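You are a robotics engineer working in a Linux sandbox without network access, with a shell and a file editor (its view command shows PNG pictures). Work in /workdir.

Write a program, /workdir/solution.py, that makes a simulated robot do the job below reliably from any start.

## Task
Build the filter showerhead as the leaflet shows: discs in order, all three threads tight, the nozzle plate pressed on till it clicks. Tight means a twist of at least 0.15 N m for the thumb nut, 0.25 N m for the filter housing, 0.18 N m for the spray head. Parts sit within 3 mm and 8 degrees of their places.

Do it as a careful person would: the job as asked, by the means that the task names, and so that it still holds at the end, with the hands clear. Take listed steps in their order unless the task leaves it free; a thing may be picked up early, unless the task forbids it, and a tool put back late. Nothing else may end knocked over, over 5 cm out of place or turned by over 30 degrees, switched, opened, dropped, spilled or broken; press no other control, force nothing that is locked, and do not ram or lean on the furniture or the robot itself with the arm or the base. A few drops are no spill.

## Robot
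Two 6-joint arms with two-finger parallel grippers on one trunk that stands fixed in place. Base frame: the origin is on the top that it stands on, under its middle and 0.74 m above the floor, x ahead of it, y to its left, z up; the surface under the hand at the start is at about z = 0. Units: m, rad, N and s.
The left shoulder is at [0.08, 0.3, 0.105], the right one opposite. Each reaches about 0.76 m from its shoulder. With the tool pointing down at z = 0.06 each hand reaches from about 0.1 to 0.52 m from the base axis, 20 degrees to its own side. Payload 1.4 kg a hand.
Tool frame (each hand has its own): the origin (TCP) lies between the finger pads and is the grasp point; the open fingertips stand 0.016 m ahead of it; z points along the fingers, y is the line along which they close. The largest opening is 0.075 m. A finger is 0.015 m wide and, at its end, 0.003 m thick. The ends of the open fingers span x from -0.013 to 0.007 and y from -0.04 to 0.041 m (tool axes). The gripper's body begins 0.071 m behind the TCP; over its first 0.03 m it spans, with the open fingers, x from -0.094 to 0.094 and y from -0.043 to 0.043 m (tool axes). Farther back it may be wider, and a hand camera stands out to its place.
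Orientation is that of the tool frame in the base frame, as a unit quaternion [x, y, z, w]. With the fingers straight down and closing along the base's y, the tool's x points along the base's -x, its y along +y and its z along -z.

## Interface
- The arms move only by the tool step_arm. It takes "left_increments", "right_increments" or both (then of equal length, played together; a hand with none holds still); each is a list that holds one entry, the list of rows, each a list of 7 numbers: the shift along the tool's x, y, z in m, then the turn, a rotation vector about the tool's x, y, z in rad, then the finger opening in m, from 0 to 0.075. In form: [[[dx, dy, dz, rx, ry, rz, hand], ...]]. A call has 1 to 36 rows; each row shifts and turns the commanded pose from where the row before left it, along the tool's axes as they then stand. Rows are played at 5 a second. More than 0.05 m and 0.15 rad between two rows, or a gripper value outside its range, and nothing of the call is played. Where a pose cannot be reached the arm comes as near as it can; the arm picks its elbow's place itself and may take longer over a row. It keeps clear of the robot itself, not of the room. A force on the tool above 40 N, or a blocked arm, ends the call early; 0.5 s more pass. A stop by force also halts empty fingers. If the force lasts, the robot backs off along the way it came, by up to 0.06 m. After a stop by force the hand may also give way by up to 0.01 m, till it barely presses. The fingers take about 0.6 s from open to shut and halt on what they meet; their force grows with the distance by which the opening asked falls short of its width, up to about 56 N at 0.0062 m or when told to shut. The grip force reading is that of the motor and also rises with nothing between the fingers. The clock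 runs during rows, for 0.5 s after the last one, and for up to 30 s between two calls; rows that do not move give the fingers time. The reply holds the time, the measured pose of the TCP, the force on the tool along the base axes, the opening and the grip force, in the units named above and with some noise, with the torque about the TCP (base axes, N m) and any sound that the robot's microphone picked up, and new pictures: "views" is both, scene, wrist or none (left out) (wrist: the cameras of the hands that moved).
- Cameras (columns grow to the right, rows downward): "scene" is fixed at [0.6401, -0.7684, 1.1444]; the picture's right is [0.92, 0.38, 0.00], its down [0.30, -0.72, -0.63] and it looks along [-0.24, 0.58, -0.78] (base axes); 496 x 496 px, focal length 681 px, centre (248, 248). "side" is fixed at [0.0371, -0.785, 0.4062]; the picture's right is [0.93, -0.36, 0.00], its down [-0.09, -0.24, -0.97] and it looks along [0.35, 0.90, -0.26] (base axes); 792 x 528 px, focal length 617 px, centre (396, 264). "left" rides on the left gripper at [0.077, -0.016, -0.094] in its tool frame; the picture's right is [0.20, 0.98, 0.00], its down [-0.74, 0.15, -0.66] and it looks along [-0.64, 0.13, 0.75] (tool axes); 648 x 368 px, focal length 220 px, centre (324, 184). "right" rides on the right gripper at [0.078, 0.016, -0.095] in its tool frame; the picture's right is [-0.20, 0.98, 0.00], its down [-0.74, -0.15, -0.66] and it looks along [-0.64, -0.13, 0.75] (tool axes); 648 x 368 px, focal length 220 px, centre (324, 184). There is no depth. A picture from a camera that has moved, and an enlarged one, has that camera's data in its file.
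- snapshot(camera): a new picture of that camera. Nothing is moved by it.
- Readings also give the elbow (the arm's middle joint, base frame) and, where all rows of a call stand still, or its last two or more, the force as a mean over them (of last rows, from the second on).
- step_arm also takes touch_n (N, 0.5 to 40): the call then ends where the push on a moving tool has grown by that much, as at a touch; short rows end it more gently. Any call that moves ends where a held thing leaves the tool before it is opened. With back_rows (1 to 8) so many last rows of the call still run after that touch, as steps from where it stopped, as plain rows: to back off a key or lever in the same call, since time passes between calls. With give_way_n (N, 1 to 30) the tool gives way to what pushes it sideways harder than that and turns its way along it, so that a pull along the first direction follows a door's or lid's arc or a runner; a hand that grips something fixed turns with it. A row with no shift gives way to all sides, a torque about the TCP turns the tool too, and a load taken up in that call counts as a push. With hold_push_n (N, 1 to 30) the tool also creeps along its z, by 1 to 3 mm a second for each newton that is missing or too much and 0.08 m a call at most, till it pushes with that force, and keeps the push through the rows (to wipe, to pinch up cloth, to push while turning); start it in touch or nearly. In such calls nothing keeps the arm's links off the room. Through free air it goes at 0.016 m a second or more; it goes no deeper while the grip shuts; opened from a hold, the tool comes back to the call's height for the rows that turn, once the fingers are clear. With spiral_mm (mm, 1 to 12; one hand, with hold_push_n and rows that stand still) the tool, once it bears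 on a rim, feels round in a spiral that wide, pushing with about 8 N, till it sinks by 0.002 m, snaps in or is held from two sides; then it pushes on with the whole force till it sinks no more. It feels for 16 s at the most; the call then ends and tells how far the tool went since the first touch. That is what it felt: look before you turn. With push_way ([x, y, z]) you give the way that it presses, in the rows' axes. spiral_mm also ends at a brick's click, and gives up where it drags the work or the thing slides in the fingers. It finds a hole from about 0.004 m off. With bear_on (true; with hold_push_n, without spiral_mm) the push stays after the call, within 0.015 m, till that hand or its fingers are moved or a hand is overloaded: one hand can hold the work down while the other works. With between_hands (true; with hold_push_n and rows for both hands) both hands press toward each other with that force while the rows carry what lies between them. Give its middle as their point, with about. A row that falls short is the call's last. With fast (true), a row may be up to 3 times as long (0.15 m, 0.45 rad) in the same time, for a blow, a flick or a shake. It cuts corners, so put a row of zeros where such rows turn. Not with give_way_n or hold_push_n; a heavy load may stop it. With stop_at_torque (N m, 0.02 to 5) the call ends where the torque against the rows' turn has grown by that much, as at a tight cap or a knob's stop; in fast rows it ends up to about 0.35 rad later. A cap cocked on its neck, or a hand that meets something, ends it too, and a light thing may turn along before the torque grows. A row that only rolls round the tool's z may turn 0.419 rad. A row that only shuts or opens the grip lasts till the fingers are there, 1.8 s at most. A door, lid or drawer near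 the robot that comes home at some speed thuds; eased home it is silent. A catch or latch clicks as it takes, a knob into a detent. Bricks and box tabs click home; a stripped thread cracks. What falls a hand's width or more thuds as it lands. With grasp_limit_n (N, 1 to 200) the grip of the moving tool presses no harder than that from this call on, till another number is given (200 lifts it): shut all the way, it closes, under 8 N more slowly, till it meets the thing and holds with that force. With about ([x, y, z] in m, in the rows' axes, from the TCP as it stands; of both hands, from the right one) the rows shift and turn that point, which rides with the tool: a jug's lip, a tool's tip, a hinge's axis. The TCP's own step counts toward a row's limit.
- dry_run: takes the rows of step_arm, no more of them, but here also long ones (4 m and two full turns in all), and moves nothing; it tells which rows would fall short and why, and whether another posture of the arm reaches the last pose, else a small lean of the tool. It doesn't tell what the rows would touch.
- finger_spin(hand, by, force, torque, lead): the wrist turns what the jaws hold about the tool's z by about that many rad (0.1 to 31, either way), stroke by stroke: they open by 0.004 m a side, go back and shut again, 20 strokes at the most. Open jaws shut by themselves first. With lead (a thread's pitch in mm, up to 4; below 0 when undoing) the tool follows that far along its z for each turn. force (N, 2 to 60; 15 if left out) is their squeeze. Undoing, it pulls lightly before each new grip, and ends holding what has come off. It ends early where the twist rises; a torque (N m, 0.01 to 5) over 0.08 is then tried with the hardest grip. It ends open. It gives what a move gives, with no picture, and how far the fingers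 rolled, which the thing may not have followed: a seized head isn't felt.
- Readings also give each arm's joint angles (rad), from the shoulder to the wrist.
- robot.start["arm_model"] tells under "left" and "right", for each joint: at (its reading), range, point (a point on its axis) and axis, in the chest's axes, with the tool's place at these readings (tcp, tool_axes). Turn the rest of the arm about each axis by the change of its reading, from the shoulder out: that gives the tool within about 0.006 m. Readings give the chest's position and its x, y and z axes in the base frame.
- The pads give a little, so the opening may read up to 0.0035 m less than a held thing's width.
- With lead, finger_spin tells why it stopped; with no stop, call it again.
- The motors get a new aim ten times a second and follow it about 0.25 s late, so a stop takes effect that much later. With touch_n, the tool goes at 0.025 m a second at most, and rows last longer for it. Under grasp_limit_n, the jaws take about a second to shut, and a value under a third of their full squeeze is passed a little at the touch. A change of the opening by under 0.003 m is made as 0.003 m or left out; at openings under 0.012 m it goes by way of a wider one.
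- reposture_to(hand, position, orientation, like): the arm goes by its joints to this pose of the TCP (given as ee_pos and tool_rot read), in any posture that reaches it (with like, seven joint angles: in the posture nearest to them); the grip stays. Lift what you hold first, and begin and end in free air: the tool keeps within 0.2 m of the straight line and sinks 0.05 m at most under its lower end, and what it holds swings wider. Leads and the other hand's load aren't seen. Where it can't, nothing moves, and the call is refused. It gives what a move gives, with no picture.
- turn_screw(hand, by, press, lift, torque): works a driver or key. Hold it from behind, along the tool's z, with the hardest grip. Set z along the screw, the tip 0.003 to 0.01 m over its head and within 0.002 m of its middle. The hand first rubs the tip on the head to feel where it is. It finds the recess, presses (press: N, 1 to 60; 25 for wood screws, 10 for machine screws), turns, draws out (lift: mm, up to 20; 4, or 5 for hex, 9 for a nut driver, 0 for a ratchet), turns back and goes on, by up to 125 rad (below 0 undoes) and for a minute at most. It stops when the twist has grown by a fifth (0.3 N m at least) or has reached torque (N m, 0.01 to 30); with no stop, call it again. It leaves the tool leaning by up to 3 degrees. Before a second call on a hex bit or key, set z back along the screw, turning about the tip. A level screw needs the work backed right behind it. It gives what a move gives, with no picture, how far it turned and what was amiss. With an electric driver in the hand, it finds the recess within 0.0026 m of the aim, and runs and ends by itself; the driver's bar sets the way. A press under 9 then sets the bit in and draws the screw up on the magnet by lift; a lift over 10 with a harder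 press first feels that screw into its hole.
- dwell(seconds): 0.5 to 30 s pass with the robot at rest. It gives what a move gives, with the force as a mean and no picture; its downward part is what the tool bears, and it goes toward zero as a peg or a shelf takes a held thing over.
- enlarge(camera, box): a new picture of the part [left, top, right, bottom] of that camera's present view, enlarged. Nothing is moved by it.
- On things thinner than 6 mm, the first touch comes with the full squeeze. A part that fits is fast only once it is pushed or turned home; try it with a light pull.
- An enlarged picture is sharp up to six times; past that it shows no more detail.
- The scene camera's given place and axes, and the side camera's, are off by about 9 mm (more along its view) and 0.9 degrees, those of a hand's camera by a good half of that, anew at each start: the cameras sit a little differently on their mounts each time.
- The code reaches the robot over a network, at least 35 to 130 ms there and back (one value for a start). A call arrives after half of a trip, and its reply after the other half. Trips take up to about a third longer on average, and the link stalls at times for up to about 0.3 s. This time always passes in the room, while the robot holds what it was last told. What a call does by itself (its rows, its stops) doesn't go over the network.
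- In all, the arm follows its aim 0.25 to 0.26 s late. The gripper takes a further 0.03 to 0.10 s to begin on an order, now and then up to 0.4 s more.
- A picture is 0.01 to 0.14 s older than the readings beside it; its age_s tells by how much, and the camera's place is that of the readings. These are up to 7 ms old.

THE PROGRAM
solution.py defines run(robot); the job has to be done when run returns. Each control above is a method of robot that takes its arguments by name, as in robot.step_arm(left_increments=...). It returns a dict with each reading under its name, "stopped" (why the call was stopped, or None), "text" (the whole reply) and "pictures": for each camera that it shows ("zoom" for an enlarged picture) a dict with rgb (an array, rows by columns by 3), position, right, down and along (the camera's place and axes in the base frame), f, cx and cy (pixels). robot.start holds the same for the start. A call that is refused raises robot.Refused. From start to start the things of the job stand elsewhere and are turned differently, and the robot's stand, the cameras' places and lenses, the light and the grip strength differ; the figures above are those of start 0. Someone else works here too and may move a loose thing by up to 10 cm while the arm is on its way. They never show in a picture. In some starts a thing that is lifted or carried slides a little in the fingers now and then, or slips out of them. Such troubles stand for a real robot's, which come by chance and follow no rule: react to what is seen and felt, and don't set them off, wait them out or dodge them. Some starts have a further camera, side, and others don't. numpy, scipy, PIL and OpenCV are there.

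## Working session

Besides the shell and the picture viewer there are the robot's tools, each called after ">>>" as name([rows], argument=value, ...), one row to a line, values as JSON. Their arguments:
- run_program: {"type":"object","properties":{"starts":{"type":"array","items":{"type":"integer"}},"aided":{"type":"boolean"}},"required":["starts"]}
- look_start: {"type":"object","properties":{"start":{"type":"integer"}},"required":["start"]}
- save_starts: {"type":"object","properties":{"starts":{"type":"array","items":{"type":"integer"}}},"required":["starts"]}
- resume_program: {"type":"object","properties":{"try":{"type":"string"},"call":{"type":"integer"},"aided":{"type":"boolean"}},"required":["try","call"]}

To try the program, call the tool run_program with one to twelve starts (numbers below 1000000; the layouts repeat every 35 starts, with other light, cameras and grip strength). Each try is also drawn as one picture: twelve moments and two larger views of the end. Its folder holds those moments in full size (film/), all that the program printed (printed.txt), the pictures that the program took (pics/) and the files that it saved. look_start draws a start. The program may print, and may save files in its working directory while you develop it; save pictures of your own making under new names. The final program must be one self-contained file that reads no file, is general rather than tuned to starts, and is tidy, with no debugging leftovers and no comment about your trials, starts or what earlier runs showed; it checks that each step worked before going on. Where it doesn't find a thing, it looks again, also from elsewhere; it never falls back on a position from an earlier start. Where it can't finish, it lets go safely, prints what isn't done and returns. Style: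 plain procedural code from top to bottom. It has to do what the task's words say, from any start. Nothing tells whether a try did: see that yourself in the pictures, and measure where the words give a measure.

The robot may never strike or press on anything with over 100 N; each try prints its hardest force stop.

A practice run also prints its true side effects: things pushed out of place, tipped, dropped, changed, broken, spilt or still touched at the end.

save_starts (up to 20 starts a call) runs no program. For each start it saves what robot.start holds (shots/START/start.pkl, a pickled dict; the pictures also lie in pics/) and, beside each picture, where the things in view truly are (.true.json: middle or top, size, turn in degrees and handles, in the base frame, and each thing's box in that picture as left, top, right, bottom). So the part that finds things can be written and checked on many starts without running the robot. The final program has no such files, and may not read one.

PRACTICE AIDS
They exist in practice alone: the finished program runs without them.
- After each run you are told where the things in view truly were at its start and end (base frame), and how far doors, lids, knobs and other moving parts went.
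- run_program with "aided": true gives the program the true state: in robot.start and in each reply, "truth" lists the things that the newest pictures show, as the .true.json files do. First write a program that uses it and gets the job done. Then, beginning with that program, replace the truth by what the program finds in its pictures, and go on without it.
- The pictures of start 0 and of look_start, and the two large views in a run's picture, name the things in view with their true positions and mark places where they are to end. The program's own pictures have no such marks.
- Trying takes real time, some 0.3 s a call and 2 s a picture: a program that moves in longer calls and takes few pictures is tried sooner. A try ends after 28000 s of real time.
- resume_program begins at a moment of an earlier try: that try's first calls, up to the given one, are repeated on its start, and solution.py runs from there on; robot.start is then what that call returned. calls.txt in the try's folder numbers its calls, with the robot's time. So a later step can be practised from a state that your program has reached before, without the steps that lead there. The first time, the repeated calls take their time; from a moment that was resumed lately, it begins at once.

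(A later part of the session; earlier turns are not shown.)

```bash
cd /workdir; cat src/f_colour.py src/g_calib.py src/h_find.py
```

```text
# ---------------------------------------------------------------- colours

# Lightness, redness and yellowness (see tint), and how much each may differ.
COLOURS = {"table": ((4.9, 0.015, 0.01), (0.45, 0.055, 0.05)), "pale": ((5.25, 0.16, 0.1), (0.35, 0.05, 0.045)),
           "black": ((3.75, 0.2, 0.15), (0.5, 0.15, 0.2)), "red": ((4.55, 0.9, 0.4), (0.45, 0.32, 0.15)),
           "orange": ((4.85, 0.58, 0.58), (0.35, 0.13, 0.13)), "yellow": ((4.9, 0.29, 0.85), (0.45, 0.1, 0.27)),
           "green": ((5.05, -0.01, 0.27), (0.45, 0.06, 0.09)), "blue": ((4.6, -0.33, -0.42), (0.5, 0.14, 0.14)),
           "wood": ((5.05, 0.29, 0.34), (0.4, 0.07, 0.09))}


def pixel_grid(view, step):
    rows, columns = view["rgb"].shape[:2]
    return np.stack(np.meshgrid(np.arange(step // 2, columns, step), np.arange(step // 2, rows, step)), -1)


def on_level(view, pixels, z):
    """Where the rays through these pixels meet a level plane."""
    way = rays(view, pixels)
    return view["p"] + way * ((z - view["p"][2]) / np.minimum(way[..., 2:], -1e-3))


def open_view(view):
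    """A mask of the pixels in which the robot itself does not show."""
    if "open" not in view:
        met = behind_robot(view, view["p"] + rays(view, pixel_grid(view, 4)), 0)
        view["open"] = cv2.resize(1 - met.astype(np.float32), view["rgb"].shape[1::-1]) > 0.9
    return view["open"]


def logs(view):
    r, g, b = np.moveaxis(np.log(cv2.GaussianBlur(view["rgb"].astype(np.float32), (0, 0), 0.7) + 10), -1, 0)
    return np.dstack([(r + g + b) / 3, r - g, g - b])


def find_cast(views):
    """A camera's colour cast, from the bluest part of the table."""
    some = np.vstack([logs(view)[4::8, 4::8][norm(on_level(view, pixel_grid(view, 8), 0)[..., :2] - [0.3, 0]) < 0.5] for view in views])
    some = some[some[:, 0] > 4.5]
    low, high = np.percentile(some[:, 1] + some[:, 2], [3, 25])
    state["cast", views[0]["hand"]] = np.median(some[abs(some[:, 1] + some[:, 2] - (low + high) / 2) < (high - low) / 2], 0) * [0, 1, 1]


def tint(view):
    """Each pixel's lightness, redness and yellowness as logarithms, the last two counted from the table's."""
    if "tint" not in view:
        view["tint"] = (logs(view) - state["cast", view["hand"]]).astype(np.float32)
    return view["tint"]


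def painted(view, colour):
    """For each pixel, how much it is of a colour and whether it can be seen at all."""
    if colour not in view:
        if colour == "edge":
            slope = np.sqrt(sum(cv2.Sobel(tint(view)[..., 0], -1, k, 1 - k) ** 2 for k in (0, 1)))
            like = cv2.GaussianBlur(np.clip(slope / 0.3 - 0.15, 0, 1), (0, 0), 1)
        else:
            if "odds" not in view:
                odds = {name: np.exp(-0.5 * norm((tint(view) - mean) / spread) ** 2) for name, (mean, spread) in COLOURS.items()}
                view["odds"] = {name: (odd / (0.1 + sum(odds.values()))).astype(np.float16) for name, odd in odds.items()}
            like = 1.1 * view["odds"][colour]
        view[colour] = np.pad(np.dstack([like * open_view(view), open_view(view)])[1:-1, 1:-1], [(1, 1), (1, 1), (0, 0)]).astype(np.float32)
    return view[colour]


def blobs(view):
    """The middles and colours of the round patches that the table surrounds."""
    t = tint(view)
    things = cv2.morphologyEx(((norm(t[..., 1:]) > 0.16) | (t[..., 0] < 4.2) | ~open_view(view)).astype(np.uint8),
                              cv2.MORPH_OPEN, np.ones((3, 3), np.uint8))
    found = []
    for border in cv2.findContours(things, cv2.RETR_LIST, cv2.CHAIN_APPROX_NONE)[0]:
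        pixels = border[:, 0]
        if len(pixels) < 20 or not inside(view, pixels, 1).all() or not open_view(view)[pixels[:, 1], pixels[:, 0]].all():
            continue
        (_, radius), middle = cv2.minEnclosingCircle(on_level(view, pixels, 0.007)[:, :2].astype(np.float32)), pixels.mean(0)
        area, hull = cv2.contourArea(border), cv2.contourArea(cv2.convexHull(border))
        ring = (middle + 0.7 * (pixels - middle)).astype(int)
        if 0.005 < radius < 0.05 and area > 0.9 * hull and things[ring[:, 1], ring[:, 0]].mean() > 0.8:
            found.append((middle, np.median(t[ring[:, 1], ring[:, 0]], 0)))
    return found


# ---------------------------------------------------------------- learning how the arms really stand

def tip_corners(gap):
    return np.array([[0.007, s * (gap / 2 + 0.0015), 0.016] for s in (1, -1)])


def find_tips(views):
    """The pixels of the two fingertips, which stay in place while the background changes."""
    grey = np.median([view["rgb"].mean(-1, dtype=np.float32) for view in views], 0).astype(np.float32)
    fine = cv2.resize(grey, None, fx=5, fy=5, interpolation=cv2.INTER_CUBIC)
    dark = fine < (np.percentile(grey, 10) + np.percentile(grey, 50)) / 2
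    labels = cv2.connectedComponents(dark.astype(np.uint8))[1]
    rows, columns = np.nonzero(labels == np.bincount(labels[dark]).argmax())
    p, axes = true_pose(views[0]["hand"], views[0]["q"])
    guesses = project(views[0], p + tip_corners(views[0]["gap"]) @ axes.T)[:, 0]
    tips = []
    for guess in guesses:
        side = (columns / 5 - guesses.mean()) * (guess - guesses.mean()) > 0
        top = np.sort(rows[side])[12]
        tips.append([columns[side & (rows < top + 9)].mean() / 5 - 0.4, top / 5 - 0.7])
    state["tips", views[0]["hand"]] = views[0], np.array(tips)


def softened(miss, scale):
    """Misses whose squares grow only slowly beyond a scale."""
    return np.sign(miss) * scale * np.sqrt(np.log1p((miss / scale) ** 2))


def cameras(views):
    return np.array([view["p"] for view in views]), np.array([view["R"] for view in views])


def calibrate(views, misses, more=()):
    """Finds the arms' errors, and more unknowns, that make the misses seen from these views least."""
    hands = np.array([view["hand"] for view in views])
    q = np.array([view["q"] for view in views])

    def total(x):
        p, axes, rest = np.zeros((len(q), 3)), np.zeros((len(q), 3, 3)), [x[:48]]
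        for hand, e in zip(SIDE, USUAL + SPREAD * x[:48].reshape(2, 24)):
            p[hands == hand], axes[hands == hand] = camera_at(hand, *true_pose(hand, q[hands == hand], e), e)
            view, tips = state["tips", hand]
            offset, mounted = camera_at(hand, np.zeros(3), np.eye(3), e)
            rest.append(6 * (project(dict(view, p=offset, R=mounted), tip_corners(view["gap"])) - tips).ravel())
        return np.concatenate([misses(x[48:], p, axes), *rest])

    x = least_squares(total, np.concatenate([(errors[hand] - USUAL) / SPREAD for hand in SIDE] + [more]), max_nfev=6).x
    errors.update(zip(SIDE, USUAL + SPREAD * x[:48].reshape(2, 24)))
    for view in views:
        placed(view)
    return x[48:]


def calibrate_roughly(views):
    """Makes the views agree on where the coloured patches lie, whatever they are."""
    calibrate(views, lambda *_: [])
    spots = [(i, np.r_[(pixel - view["c"]) / view["f"], 1], colour) for i, view in enumerate(views) for pixel, colour in blobs(view)]
    if len(spots) < 10:
        raise Trouble("too little is seen on the table")
    index, ways, colours = (np.array(column) for column in zip(*spots))
    a, b = np.nonzero((index[:, None] < index) & (norm((colours[:, None] - colours) * [0.4, 1, 1]) < 0.25))

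    def apart(p, axes):
        way = apply(axes[index], ways)
        ground = p[index] + way * (0.01 - p[index, 2:]) / np.minimum(way[:, 2:], -0.1)
        return (ground[a] - ground[b])[:, :2]

    for reach in (0.1, 0.04, 0.015):
        near = norm(apart(*cameras(views))) < reach
        a, b = a[near], b[near]
        calibrate(views, lambda _, p, axes: softened(apart(p, axes).ravel(), reach / 5) / 0.003)


# ---------------------------------------------------------------- measuring where things are

def refine(things, views, reaches=(3, 2, 1), arms=False):
    """Shifts and tilts things, each by about its play, till their outlines lie on the edges in the views.

    The reaches, in mm, say how far off an edge may be in each round. With arms, the arms' errors are learnt too."""
    first = np.array([[thing["p"], thing["axis"]] for thing in things])
    play = np.array([thing["play"] for thing in things])
    frames = np.array([frame(axis) for axis in first[:, 1]])
    x = np.zeros(5 * len(things))

    def moves(x):
        x = x.reshape(-1, 5)
        return x[:, :3] * play[:, [0, 0, 1]], rot(apply(frames[:, :, :2], x[:, 3:] * play[:, 2:]))

    for reach in reaches:
        turns, found = moves(x)[1], []
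        for k, thing in enumerate(things):
            for i, view in enumerate(views):
                points, normals = contour(view, thing["shape"], thing["p"], thing["axis"])
                if len(points) > 5:
                    pixels = max(1.5, reach / 1000 * view["f"] / norm(view["p"] - thing["p"]))
                    at = project(view, thing["p"] + points)
                    if pixels > 8:
                        edge, trust = edges(view, at + best_shift(view, at, normals, pixels), normals, 3 + pixels / 8)
                    else:
                        edge, trust = edges(view, at, normals, pixels)
                    weight = np.sqrt(trust * 10000 / view["f"] / (len(points) + 30))
                    found.append(np.c_[np.tile([k, i, view["f"], max(0.5, pixels / 4)], (len(points), 1)), points @ turns[k], normals, edge - view["c"], weight, trust])
        if not found:
            return np.zeros(len(things))
        found = np.vstack(found)
        (k, i), (f, scale), (weight, trust) = found[:, :2].T.astype(int), found[:, 2:4].T, found[:, 11:].T

        def off_edge(x, p, axes):
            shifts, turns = moves(x)
            local = np.einsum("ni,nij->nj", (first[:, 0] + shifts)[k] + np.einsum("nij,nj->ni", turns[k], found[:, 4:7]) - p[i], axes[i])
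            return ((f[:, None] * local[:, :2] / local[:, 2:] - found[:, 9:11]) * found[:, 7:9]).sum(1)

        def misses(x, p, axes):
            return np.r_[weight * softened(off_edge(x, p, axes), scale), x]

        x = calibrate(views, misses, x) if arms else least_squares(misses, x, args=cameras(views), max_nfev=8).x
        for thing, (p, axis), shift, turned in zip(things, first, *moves(x)):
            thing.update(p=p + shift, axis=turned @ axis)
    on_edge = trust * np.exp(-(off_edge(x, *cameras(views)) / (1.5 * scale)) ** 2)
    return np.bincount(k, on_edge, len(things)) / (np.bincount(k, minlength=len(things)) + 10)


# ---------------------------------------------------------------- finding things by their colours

def hoop(radius, z, count=12):
    angle = np.linspace(0, 2 * np.pi, count, endpoint=False) + 100 * radius
    return np.c_[radius * np.cos(angle), radius * np.sin(angle), np.full(count, z)] / 1000


def dots(xs, ys, z):
    return np.array([(x, y, z) for x in xs for y in ys]) / 1000


def fringe(x, y, z):
    return np.vstack([dots((-x, x), (-0.7 * y, 0, 0.7 * y), z), dots((-0.8 * x, -0.3 * x, 0.3 * x, 0.8 * x), (-y, y), z)])


def patch(colour, radius, z, hole=True):
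    """The marks of a round patch: its colour inside the rim, not outside or in its hole, and table around it."""
    return [(np.vstack([hoop(0.6 * radius, z, 6), hoop(0.85 * radius, z)]), colour, 0.8 if hole else 0.5),
            (hoop(1.2 * radius + 2, z), colour, -0.8), (hoop(2, z - 2, 3), colour, -0.3 if hole else 0.3),
            (hoop(1.2 * radius + 12, 0, 8), "table", 0.2)]


# What each kind of thing shows as it lies about: points (mm), their colour and their weight.
MARKS = {
    "pale": patch("pale", 23, 10), "copper": patch("yellow", 23, 13), "carbon": patch("black", 23, 13),
    "clay": patch("orange", 23, 13), "zeolite": patch("green", 23, 13), "nut": patch("blue", 14, 11),
    "plate": patch("pale", 29, 13, False), "head": patch("pale", 25, 62, False),
    "limiter": [(hoop(3, 14, 6), "yellow", 0.8), (hoop(13, 12, 6), "yellow", -1), (hoop(16, 5, 6), "table", 0.2)],
    "seal": [(hoop(27.5, 20, 24), "red", 1.3), (hoop(20, 20), "red", -1)],
    "washer": [(hoop(8.7, 20), "black", 1.5), (hoop(15, 20), "black", -1), (hoop(22, 8), "wood", 0.3)],
    "board": [(np.vstack([fringe(66, 36, 8), dots((20,), (-20, 20), 8)]), "wood", 0.7), (fringe(75, 45, 8), "wood", -0.7),
              (hoop(27.5, 20) - [0.024, 0, 0], "red", 0.4)],
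    "block": [(fringe(46, 36, 28), "wood", 0.5), (hoop(17, 74), "pale", 0.3),
              (np.vstack([fringe(47, 37, 15), dots((-65, -57, 57, 65), (-6, 6), 2)]), "table", -0.5),
              (np.vstack([dots((-63, 63), (-32, -22, 22, 32), 0), dots((-40, -15, 15, 40), (-52, 52), 10)]), "table", 0.7)],
    "housing": [(dots((-35, -15, 5, 25, 40), (-29, 29), 29), "edge", 0.5),
                (np.vstack([dots((-65, -48, 50), (-20, 20), 50), dots((-65, -48, 50), (0,), 58)]), "edge", 0.4),
                (np.vstack([dots((-61, -53, 49), (-14, 0, 14), 55), dots((58,), (0,), 36)]), "table", -0.7),
                (np.vstack([dots((-50, -20, 10, 40), (-43, 43), 29), dots((-15, 0, 15), (-10, 10), 40)]), "edge", -0.5),
                (np.vstack([dots((-50, -20, 10, 40), (-45, 45), 29), dots((63,), (-24, 24), 29)]), "table", 0.7)],
    "leaflet": [(np.vstack([dots(range(-195, 200, 39), (-95 + z / 2,), z) for z in (20, 100, 200)]), "pale", 0.3),
                (np.vstack([dots(range(-175, 180, 25), (-95 + z / 2,), z) for z in (45, 110, 175)]), "edge", 0.6),
                (dots(range(-195, 200, 39), (-115,), 0), "table", 0.3), (dots((-225, 225), (-95, -80, -65), 0), "table", 0.3)],
}


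def tipped(poses):
    """The axes of poses given as x, y, z, a tilt about x and y, and a turn about z."""
    return rot(poses[..., 3:] * [1, 1, 0]) @ turn(2, poses[..., 5])


def likeness(kind, views, poses):
    """How well a kind of thing at each of these poses explains the views; about 1 at best."""
    if len(poses) > 5000:
        return np.concatenate([likeness(kind, views, some) for some in np.array_split(poses, len(poses) // 5000 + 1)])
    score, axes = 0, np.swapaxes(tipped(poses), 1, 2)
    for points, colour, weight in MARKS[kind]:
        places = poses[:, None, :3] + points @ axes
        total = sum(sample(painted(view, colour), project(view, places)) for view in views)
        score = score + weight * (total[..., 0] / (total[..., 1] + 0.1)).mean(-1)
    return score


def improve(kind, views, start, spread, count=150):
    """The best pose near this one and its likeness, by ever closer trials."""
    dice, best = np.random.RandomState(0), start[None]
    for shrink in 0.7 ** np.arange(7):
        poses = np.vstack([best, best[dice.randint(len(best), size=count)] + shrink * dice.randn(count, 6) * spread])
        scores = likeness(kind, views, poses)
        best = poses[np.argsort(-scores)[:count // 20]]
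    return best[0], scores.max()


def candidates(kind, views, middle, reach, posts, count):
    """The likeliest poses for a kind of thing within reach of a point, clear of the posts."""
    size = norm(MARKS[kind][0][0][:, :2]).max()
    step, turns = np.clip(size / 4, 0.003, 0.04), 24 if size > 0.04 else 1
    places = np.stack(np.meshgrid(*[np.arange(-reach, reach, step)] * 2), -1).reshape(-1, 2)
    places = places[norm(places) < reach] + middle[:2]
    places = places[beside(places, posts).min(1) > min(size / 2, 0.015)]
    if not len(places):
        return []
    poses = np.vstack([np.c_[places, np.zeros((len(places), 3)), np.full(len(places), yaw)] for yaw in np.arange(turns) * 2 * np.pi / turns])
    scores, found = likeness(kind, views, poses), []
    for _ in range(min(count, len(poses))):
        best = poses[scores.argmax()]
        scores[(norm(poses[:, :2] - best[:2]) < 0.03) & (np.cos(poses[:, 5] - best[5]) > 0.7)] = -9
        found.append(improve(kind, views, best, np.array([step / 2, step / 2, 0, 0, 0, 0.15 * (turns > 1)])))
    return found
```

```bash
cd /workdir; cat src/i_parts.py src/j_take.py src/k_fit.py
```

```text
# ---------------------------------------------------------------- the parts

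def profile(*rows):
    """Radius and height (mm) along the side of a round body, and whether a rim shows there."""
    return np.array(rows, float) * [0.001, 0.001, 1]


def disc(hole, radius, height):
    return profile((hole, 0, 1), (radius, 0, 0), (radius, 0.3, 1), (radius, height - 0.7, 1), (radius - 0.7, height, 0),
                   (hole + 1.4, height, 0), (hole, height - 1.4, 1), (hole, 0, 0))


def band(inner, outer, height):
    return profile((inner, 0.5, 1), (inner + 0.5, 0, 0), (outer - 0.5, 0, 0), (outer, 0.5, 1), (outer, height - 0.5, 1),
                   (outer - 0.5, height, 0), (inner + 0.5, height, 0), (inner, height - 0.5, 1), (inner, 0.5, 0))


DISC, MESH = disc(5.6, 23, 13), disc(5.6, 23, 8)

# The marks by which each thing is found, and its shape.
KINDS = {
    "leaflet": ("leaflet", None), "board": ("board", None),
    "stand": ("block", profile((0, 52, 0), (31, 52, 1), (31, 60, 1), (24.3, 60, 0), (24.3, 73, 0), (23, 74, 1), (4.9, 74, 0),
                               (4.9, 154, 1), (4.5, 154, 0), (4.5, 165.5, 0), (4.1, 166, 0), (4.1, 168, 1), (0, 168, 0))),
    "copper disc": ("copper", DISC), "clay disc": ("clay", DISC), "zeolite disc": ("zeolite", DISC),
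    "carbon disc": ("carbon", DISC), "thumb nut": ("nut", disc(5.3, 14, 13)),
    "first mesh": ("pale", MESH), "second mesh": ("pale", MESH), "calcium disc": ("pale", DISC),
    "spray head": ("head", profile((0, 0, 0), (15.6, 0, 1), (15.6, 24.7, 0), (29, 43.5, 0), (29, 53.5, 1), (25, 53.5, 0),
                                   (25, 60.8, 0), (23.8, 62, 1), (0, 62, 0))),
    "nozzle plate": ("plate", profile((0, 0, 0), (29, 0, 1), (29, 10.5, 1), (27, 12.5, 0), (0, 12.5, 0))),
    "flow limiter": ("limiter", profile((0, 0, 0), (5.2, 0, 0), (6.5, 1, 1), (6.5, 18.5, 1), (5.2, 20, 1), (0, 20, 0))),
    "housing": ("housing", profile((0, 16, 0), (24.8, 16, 0), (24.8, 1.5, 0), (26.3, 0, 1), (29, 0, 1), (29, 16, 1), (28.4, 16, 0),
                                   (28.4, 110.5, 1), (28.4, 113.5, 1), (24, 116, 0), (10.4, 116, 0), (10.4, 131, 1), (0, 131, 0))),
    "seal": ("seal", band(25, 29.4, 5)), "washer": ("washer", band(7.1, 10.4, 5)),
}


def thing_at(name, pose):
    """A thing lying at a pose of its marks; its play says how far it may be from there sideways, in height and in tilt."""
    axes = tipped(pose)
    thing = {"name": name, "shape": KINDS[name][1], "p": pose[:3], "axis": axes[:, 2], "yaw": pose[5], "play": (0.01, 0.001, 0)}
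    if name == "housing":
        thing.update(p=pose[:3] + axes @ [-0.0655, 0, 0.029], axis=axes[:, 0], play=(0.01, 0.002, 0.05))
    elif name in ("seal", "washer"):
        thing.update(p=pose[:3] + 0.0175 * axes[:, 2], play=(0.005, 0.003, 0.2))
    return thing


def middle_of(thing):
    return thing["p"] + (0 if thing["shape"] is None else thing["axis"] * thing["shape"][:, 1].max() / 2)


def note(thing):
    """Enters a thing, with the room that it takes, among those that are known."""
    name, p, yaw = thing["name"], thing["p"], thing["yaw"]
    if name == "leaflet":
        posts = [post(p + turn(2, yaw) @ [0, y, 0], 0, top, (0.215, 0.1 - top / 3), yaw) for y, top in ((0.012, 0.04), (0.02, 0.1), (0.03, 0.16), (0.04, 0.22), (0.05, 0.28))]
    elif name == "board":
        posts = [post(p, 0, 0.008, (0.07, 0.04), yaw), post(p + turn(2, yaw) @ [-0.024, 0, 0], 0, 0.014, (0.015, 0.034), yaw),
                 post(p + turn(2, yaw) @ [0.046, 0, 0], 0, 0.014, (0.006, 0.006), yaw)]
    elif name == "stand":
        posts = [post(p, 0, 0.031, (0.051, 0.041), yaw), post(p, 0, 0.006, (0.071, 0.012), yaw), post(p, 0.031, 0.075), post(p, 0.005, 0.168)]
    elif name == "housing":
        yaw = np.arctan2(thing["axis"][1], thing["axis"][0])
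        posts = [post(middle_of(thing), 0, top, (0.066, half), yaw) for half, top in ((0.029, 0.044), (0.02, 0.058))]
    else:
        radius, height = thing["shape"][:, :2].max(0)
        posts = [post(middle_of(thing), radius, p[2] + height + radius * norm(thing["axis"][:2]))]
    things[name] = dict(thing, posts=posts)


def spot(name, views, middle=np.array([0.35, 0.05]), reach=0.62):
    """The thing where it fits these views best, and how sure that is; 1 is a clear sight."""
    kind, shape = KINDS[name]
    posts = obstacles(*things) if kind in ("seal", "washer") else obstacles(name, "seal", "washer")
    best = None, 0
    for pose, like in candidates(kind, views, middle, reach, posts, 12 if kind in ("housing", "block") else 3):
        if kind in ("seal", "washer"):
            pose, like = improve(kind, views, pose, np.array([0.004, 0.004, 0.002, 0.3, 0.3, 0]), 400)
        thing = thing_at(name, pose)
        sure = like if shape is None else 0.6 * like + refine([thing], views, (5, 3, 2, 1))[0]
        if kind == "block":
            turns = np.c_[np.tile([*thing["p"], 0, 0], (60, 1)), np.radians(np.arange(0, 180, 3))]
            thing["yaw"] = turns[likeness(kind, views, turns).argmax(), 5]
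        if sure > best[1]:
            best = thing, sure
    return best


# ---------------------------------------------------------------- looking over the table

SURVEY = np.array([[-0.3, -0.3, 1.7, 1.3, 0.3, -1.1], [0, -0.3, 1.8, 1.2, 0.5, -1.7], [0.2, -0.2, 1.4, 1.4, 0.6, -1.9],
                   [1, -0.1, 1.7, 1.4, 1, -1.2], [1.1, -0.5, 1.9, 1.3, 0.4, -1.8], [0.4, -0.5, 1.8, 1.3, 0.2, -1.2],
                   [-0.2, -0.45, 1.8, 1.35, 0, 0], [-0.6, -0.4, 1.8, 1.3, -0.4, 1.4]])


def sweep(hand):
    """Pictures of the table from high postures."""
    views = []
    for q in SURVEY:
        travel(hand, q * [SIDE[hand], 1, 1, 1, SIDE[hand], SIDE[hand]])
        views.append(snapshot(hand))
    travel(hand, REST)
    return views


def identify(views):
    """Calibrates the arms on the views and finds everything in them."""
    calibrate_roughly(views)
    for name in KINDS:
        if name == "spray head":
            discs = [thing for thing in things.values() if thing["shape"] is not None]
            refine(discs, views, (3, 2, 1), arms=True)
            pale = sorted(discs[-3:], key=lambda thing: thing["p"][2] + thing["shape"][:, 1].max())
            for thing, called in zip(pale, ("first mesh", "second mesh", "calcium disc")):
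                thing.update(name=called, shape=KINDS[called][1], p=thing["p"] * [1, 1, 0])
            for thing in discs:
                note(thing)
        near = (things["board"]["p"], 0.08) if name in ("seal", "washer") else (np.array([0.35, 0.05]), 0.85 if name == "leaflet" else 0.62)
        thing, sure = spot(name, views, *near)
        thing["sure"] = sure
        note(thing)


def look_at(hand, point, tilt=0.3, distance=0.2, swing=0.0, slant=-0.25, more_posts=()):
    """Takes a hand's camera to where it sees a point about as asked; tells whether there is such a place.

    The swing is counted from the way the arm reaches out, the slant from the middle of the picture toward the fingers."""
    wishes = np.stack(np.meshgrid(np.arange(-1.8, 1.81, 0.15), np.arange(-0.6, 0.61, 0.15), (1, 1.2, 1.45)), -1).reshape(-1, 3)
    axes = tool_axes(bearing(hand, point) + swing + wishes[:, 0], tilt + wishes[:, 1])
    offset, camera = camera_at(hand, np.zeros(3), axes)
    q = joints_for(hand, point - offset - unit(camera @ [0, slant, 1]) * distance * wishes[:, 2:], axes)
    cost = norm(wishes * [1, 1.5, 1.5] - [0, 0, 1.5])
    cost[(slack(q) < 0.08) | (clearance(hand, q, np.vstack([obstacles(), *more_posts]), 0.04) < 0.02)] = np.inf
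    if np.isfinite(cost.min()):
        travel(hand, q[cost.argmin()])
    return np.isfinite(cost.min())


def survey():
    for hand in SIDE:
        follow(hand, np.linspace(joints(hand), REST, 9)[1:])
    views = []
    for hand in SIDE:
        views += sweep(hand)
        find_cast(views[-len(SURVEY):])
        find_tips(views[-len(SURVEY):])
    identify(views)
    rod = things["stand"]["p"] * [1, 1, 0] + [0, 0, 0.11]
    for hand in SIDE:
        for tilt, distance, swing, slant in ((0.6, 0.19, -0.9, -0.2), (0.85, 0.17, 0, 0), (0.6, 0.19, 0.9, -0.2)):
            if look_at(hand, rod, tilt, distance, swing, slant):
                views += [close_up(hand, rod, 0.075), snapshot(hand)]
        travel(hand, REST)
    firm = [things[name] for name in KINDS if name not in ("leaflet", "board", "housing", "seal", "washer")]
    for thing in firm:
        thing.update(p=thing["p"] * [1, 1, 0], play=(0.01, 0, 0))
    refine(firm, views, (14, 7, 3, 2, 1), arms=True)
    for thing in firm:
        note(thing)
    for name in ("board", "housing", "seal", "washer"):
        note(spot(name, views, middle_of(things[name]), 0.025)[0])
    return views


# ---------------------------------------------------------------- taking a part

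def fitting(seat, entry, tips, beyond, grip, tilts, wall=False):
    return {"seat": seat / 1000, "entry": entry / 1000, "tips": tips / 1000, "beyond": beyond / 1000, "grip": grip,
            "tilts": np.radians(tilts), "wall": wall}


# The parts in the leaflet's order. Heights (mm) of a part's foot where it ends up and where it first meets the tower; how far the
# fingertips stand over its foot and beyond its middle; the grip in N; the tilts of the hand that suit it.
PARTS = {
    "seal": fitting(60, 74, 0, 0, 12, (48, 44), wall=True),
    "first mesh": fitting(74, 168, 0.7, 0.5, 15, (42,)),
    "copper disc": fitting(82, 168, 1.5, 1, 15, (38, 42)),
    "calcium disc": fitting(95, 168, 1.5, 1, 15, (34, 38, 30, 42)),
    "carbon disc": fitting(108, 168, 1.5, 1, 15, (34, 38, 30, 42)),
    "clay disc": fitting(121, 168, 1.5, 1, 15, (34, 38, 30, 42)),
    "zeolite disc": fitting(134, 168, 1.5, 1, 15, (34, 38, 30, 42)),
    "second mesh": fitting(147, 168, 0.7, 0.5, 15, (34, 38, 30, 42)),
    "thumb nut": fitting(155, 168, 1.5, 1, 15, (38, 42, 34, 30)),
    "housing": fitting(63, 168, 70, 10, 30, (60, 66, 72, 78, 84, 90)),
    "flow limiter": fitting(180, 194, 10, 1, 10, (42, 46, 38, 34, 30)),
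    "washer": fitting(194, 200, -2, 0, 8, (42, 46, 50, 38, 34, 30)),
    "spray head": fitting(182, 200, 39, 4, 25, (50, 55, 45, 60, 40)),
    "nozzle plate": fitting(236, 244, 1.5, 1, 15, (42, 38, 34)),
}
CORNER = np.array([0.007, 0, 0.016])
HEADINGS = np.radians(np.arange(-180, 180, 6))
LIFTS = np.array([[0, 0, 0], [0, 0, 0.02], [0, 0, 0.045], [0, 0, 0.075]])


def size_of(name):
    """The radius and height of a part."""
    return KINDS[name][1][:, :2].max(0)


def span_of(name):
    """The width of what the fingers close on, and how far its middle lies beside the part's."""
    inner, outer = KINDS[name][1][0, 0], size_of(name)[0]
    return (outer - inner, (outer + inner) / 2) if PARTS[name]["wall"] else (2 * outer, 0)


def gap_for(name):
    return min(WIDE, span_of(name)[0] + 0.016)


def tower_at(height):
    return np.array([*things["stand"]["p"][:2], height])


def hold_pose(name, p, axis, heading, tilt):
    """The tool pose that holds a part whose foot is at p."""
    axes = frame(axis) @ tool_axes(heading, tilt)
    ahead = apply(frame(axis) @ turn(2, heading), [PARTS[name]["beyond"], span_of(name)[1], PARTS[name]["tips"]])
    return p + ahead - axes @ CORNER, axes


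def around_tower(name):
    """The obstacles for a hand that works on the tower."""
    posts = obstacles(name)
    return posts[(norm(posts[:, :2] - tower_at(0)[:2]) > 0.01) | (posts[:, 4] > 0)]


def off_reach(hand, headings):
    """How far headings at the tower are from the way the arm reaches out to it."""
    return abs((headings - bearing(hand, tower_at(0)) + np.pi) % (2 * np.pi) - np.pi)


def best_at_tower(hand, name, tilt):
    """How awkward it is to put a part on the tower with this hand and tilt, and the best heading for it."""
    p, axes = hold_pose(name, tower_at(0), UP, HEADINGS, tilt)
    heights = np.linspace(PARTS[name]["seat"], max(PARTS[name]["entry"], 0.168) + 0.02, 4)
    cost = awkwardness(hand, p[:, None] + heights[:, None] * UP, axes[:, None], around_tower(name), gap_for(name))
    cost = cost + 0.2 * off_reach(hand, HEADINGS)
    return cost.min(), HEADINGS[cost.argmin()]


def best_on_table(hand, thing, tilt):
    """How awkward it is to take a thing where it lies with this hand and tilt, and the best heading for it."""
    name = thing["name"]
    p, axes = hold_pose(name, thing["p"], thing["axis"], HEADINGS, tilt)
    cost = awkwardness(hand, p[:, None] + LIFTS, axes[:, None], obstacles(name), gap_for(name))
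    way = unit(axes[:, :2, 0] * [[-1]])
    cost = cost + 4 * abs(axes[:, 2, 1]) + 0.05 * (1 - way @ unit(thing["p"] - foot(hand))[:2])
    return cost.min(), HEADINGS[cost.argmin()]


def choose_grasp(thing):
    """The cost, hand, tilt and heading of the best way to take a thing from the table to the tower."""
    ways = []
    for hand in SIDE:
        for rank, tilt in enumerate(PARTS[thing["name"]]["tilts"]):
            cost, heading = best_on_table(hand, thing, tilt)
            if np.isfinite(cost):
                ways.append((cost + best_at_tower(hand, thing["name"], tilt)[0] + 0.03 * rank, hand, tilt, heading))
    return min(ways, default=(np.inf, None, None, None))


def seen_closely(hand, thing, reach):
    """The thing as a close look from this hand shows it, or None if it is not within reach (mm) of its place."""
    view = close_up(hand, middle_of(thing), max(size_of(thing["name"]) * [1, 0.5]) + reach / 1000)
    seen = dict(thing, play=(reach / 2000, 0.003, thing["play"][2]))
    sure = refine([seen], [view], (reach, 4, 2, 1, 0.5))[0]
    trace("look", view, [seen], f"{thing['name']} {sure:.2f} {np.round((seen['p'] - thing['p']) * 1000, 1)} {np.round(seen['axis'], 2)}")
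    return seen if sure > 0.3 else None


def holding(hand, name):
    span = span_of(name)[0]
    return max(span - 0.007, span / 3) < width(hand) < span + 0.003


def grip(hand, name):
    """Closes the fingers on a part and tells whether they hold it."""
    fingers(hand, 0, PARTS[name]["grip"])
    send(hand, still(hand, 3))
    return holding(hand, name)


def keep_in_hand(hand, thing):
    """Notes how a thing sits in a hand."""
    p, axes = pose(hand)
    held.update(thing, p=(thing["p"] - p) @ axes, axis=thing["axis"] @ axes)
    radius, height = size_of(thing["name"])
    load[hand] = [(*(held["p"] + along * held["axis"]), radius) for along in np.linspace(min(radius, height / 2), max(height - radius, height / 2), 3)]


def in_hand(hand):
    p, axes = pose(hand)
    return dict(held, p=p + axes @ held["p"], axis=axes @ held["axis"])


def take(name, hand, tilt, heading):
    """Picks a part up; tells whether it was at its place and came along."""
    thing = things[name]
    opening[hand] = gap_for(name)
    p, axes = hold_pose(name, thing["p"], thing["axis"], heading, tilt)
    travel(hand, joints_for(hand, p + LIFTS[-1], axes))
    for reach, lift in ((12, size_of(name)[1] * abs(thing["axis"][2]) / 4 + 0.018), (5, 0)):
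        thing = seen_closely(hand, thing, reach)
        if thing is None:
            glide(hand, p + LIFTS[-1], axes)
            return False
        p, axes = hold_pose(name, thing["p"], thing["axis"], heading, tilt)
        glide(hand, p + (lift + 0.002) * UP, axes, 0.01 if lift else 0.004)
        settle(hand, p + lift * UP, axes, 0.001 if lift else 0.0006, 5)
    gripped = grip(hand, name)
    print("  grip", status(hand))
    at, turned = pose(hand)
    keep_in_hand(hand, dict(thing, p=thing["p"] - ((middle_of(thing) - at) @ turned[:, 1] + span_of(name)[1]) * turned[:, 1]))
    if not gripped:
        let_go(hand)
    return glide(hand, p + LIFTS[-1], axes) and gripped


def let_go(hand):
    fingers(hand, gap_for(held["name"]))
    load[hand] = ()


# ---------------------------------------------------------------- putting a part on the tower

def watch_tower(hand, height, heading):
    """Sets the other hand's camera to see the tower from the side; gives the hands that see it."""
    other = OTHER[hand]
    swing = (heading - bearing(other, tower_at(0))) % np.pi - np.pi / 2
    return [hand, other] if look_at(other, tower_at(height), 0.7, 0.25, swing, 0, [post(tower_at(0), 0.085, 0.4)]) else [hand]


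def seen_on_tower(thing, hands, reach):
    """A part at the tower as the hands' cameras show it, measured from the tower itself; None if they do not show it."""
    weights, offsets = [], []
    for hand in hands:
        view = close_up(hand, thing["p"] - 0.005 * UP, 0.045)
        tower, part = dict(things["stand"], play=(0.003, 0.0005, 0.01)), dict(thing, play=(reach / 2000, reach / 2000, 0.1))
        sure = refine([tower], [view], (6, 3, 1.5, 0.7))[0], refine([part], [view], (reach, 3, 1.5, 0.7))[0]
        askew = tower["p"] + thing["p"][2] * tower["axis"] - tower_at(thing["p"][2]), tower["axis"] - UP
        trace("tower", view, [tower, part], f"{hand} {sure[0]:.2f} {sure[1]:.2f} {np.round(askew[0] * 1000, 1)} {np.round((part['p'] - askew[0] - tower_at(0)) * 1000, 1)} {np.round(np.degrees(part['axis'] - askew[1])[:2], 1)}")
        if min(sure) > 0.2:
            side = unit(np.cross(UP, thing["p"] - view["p"]))
            weights.append(np.outer(side, side) + 0.03 * np.eye(3))
            offsets.append(weights[-1] @ (np.array([part["p"], part["axis"]]) - askew).T)
    if not weights:
        return None
    p, axis = np.linalg.solve(sum(weights), sum(offsets)).T
    return dict(thing, p=p, axis=unit(axis))


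def carry_pose(hand, goal, axes=None):
    """The tool pose, with about these axes, at which the held part stands upright with its foot at the goal."""
    axes = pose(hand)[1] if axes is None else axes
    lean = np.cross(axes @ held["axis"], UP)
    axes = rot(unit(lean) * np.arcsin(norm(lean))) @ axes
    return goal - axes @ held["p"], axes


def align(hand, hands, height):
    """Brings the held part upright over the tower, with its foot at this height."""
    for reach in (10, 4, 4, 4, 4):
        part = seen_on_tower(in_hand(hand), hands, reach)
        if part is None:
            raise Trouble(f"the {held['name']} is not seen in the fingers")
        keep_in_hand(hand, part)
        print("  off", np.round((part["p"] - tower_at(height)) * 1000, 1), np.round(np.degrees(part["axis"][:2]), 1))
        settle(hand, *carry_pose(hand, tower_at(height)), 0.0004)
        if norm((part["p"] - tower_at(height))[:2]) < 0.001 and norm(part["axis"][:2]) < 0.035:
            return


def bring(hand, name, tilt, heading):
    """Carries the held part to just over its place; gives the hands that see it there."""
    height = PARTS[name]["entry"] + 0.007
    p, axes = carry_pose(hand, tower_at(height), tool_axes(heading, tilt))
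    travel(hand, joints_for(hand, p + max(0.015, 0.19 - height) * UP, axes))
    glide(hand, p + 0.002 * UP, axes, 0.006)
    settle(hand, p, axes, 0.001, 4)
    hands = watch_tower(hand, height, heading)
    align(hand, hands, height)
    return hands


def back_off(hand):
    p, axes = pose(hand)
    glide(hand, p - 0.06 * unit(axes[:, 2] * [1, 1, 0]) + 0.02 * UP, axes)


def build_on(name, height):
    """Counts a part to the tower."""
    shape = KINDS[name][1] + [0, height, 0]
    note(dict(things[name], p=tower_at(height), axis=UP))
    things["stand"]["shape"] = np.vstack([things["stand"]["shape"], [0, shape[0, 1], 0], shape, [0, shape[-1, 1], 0]])
```

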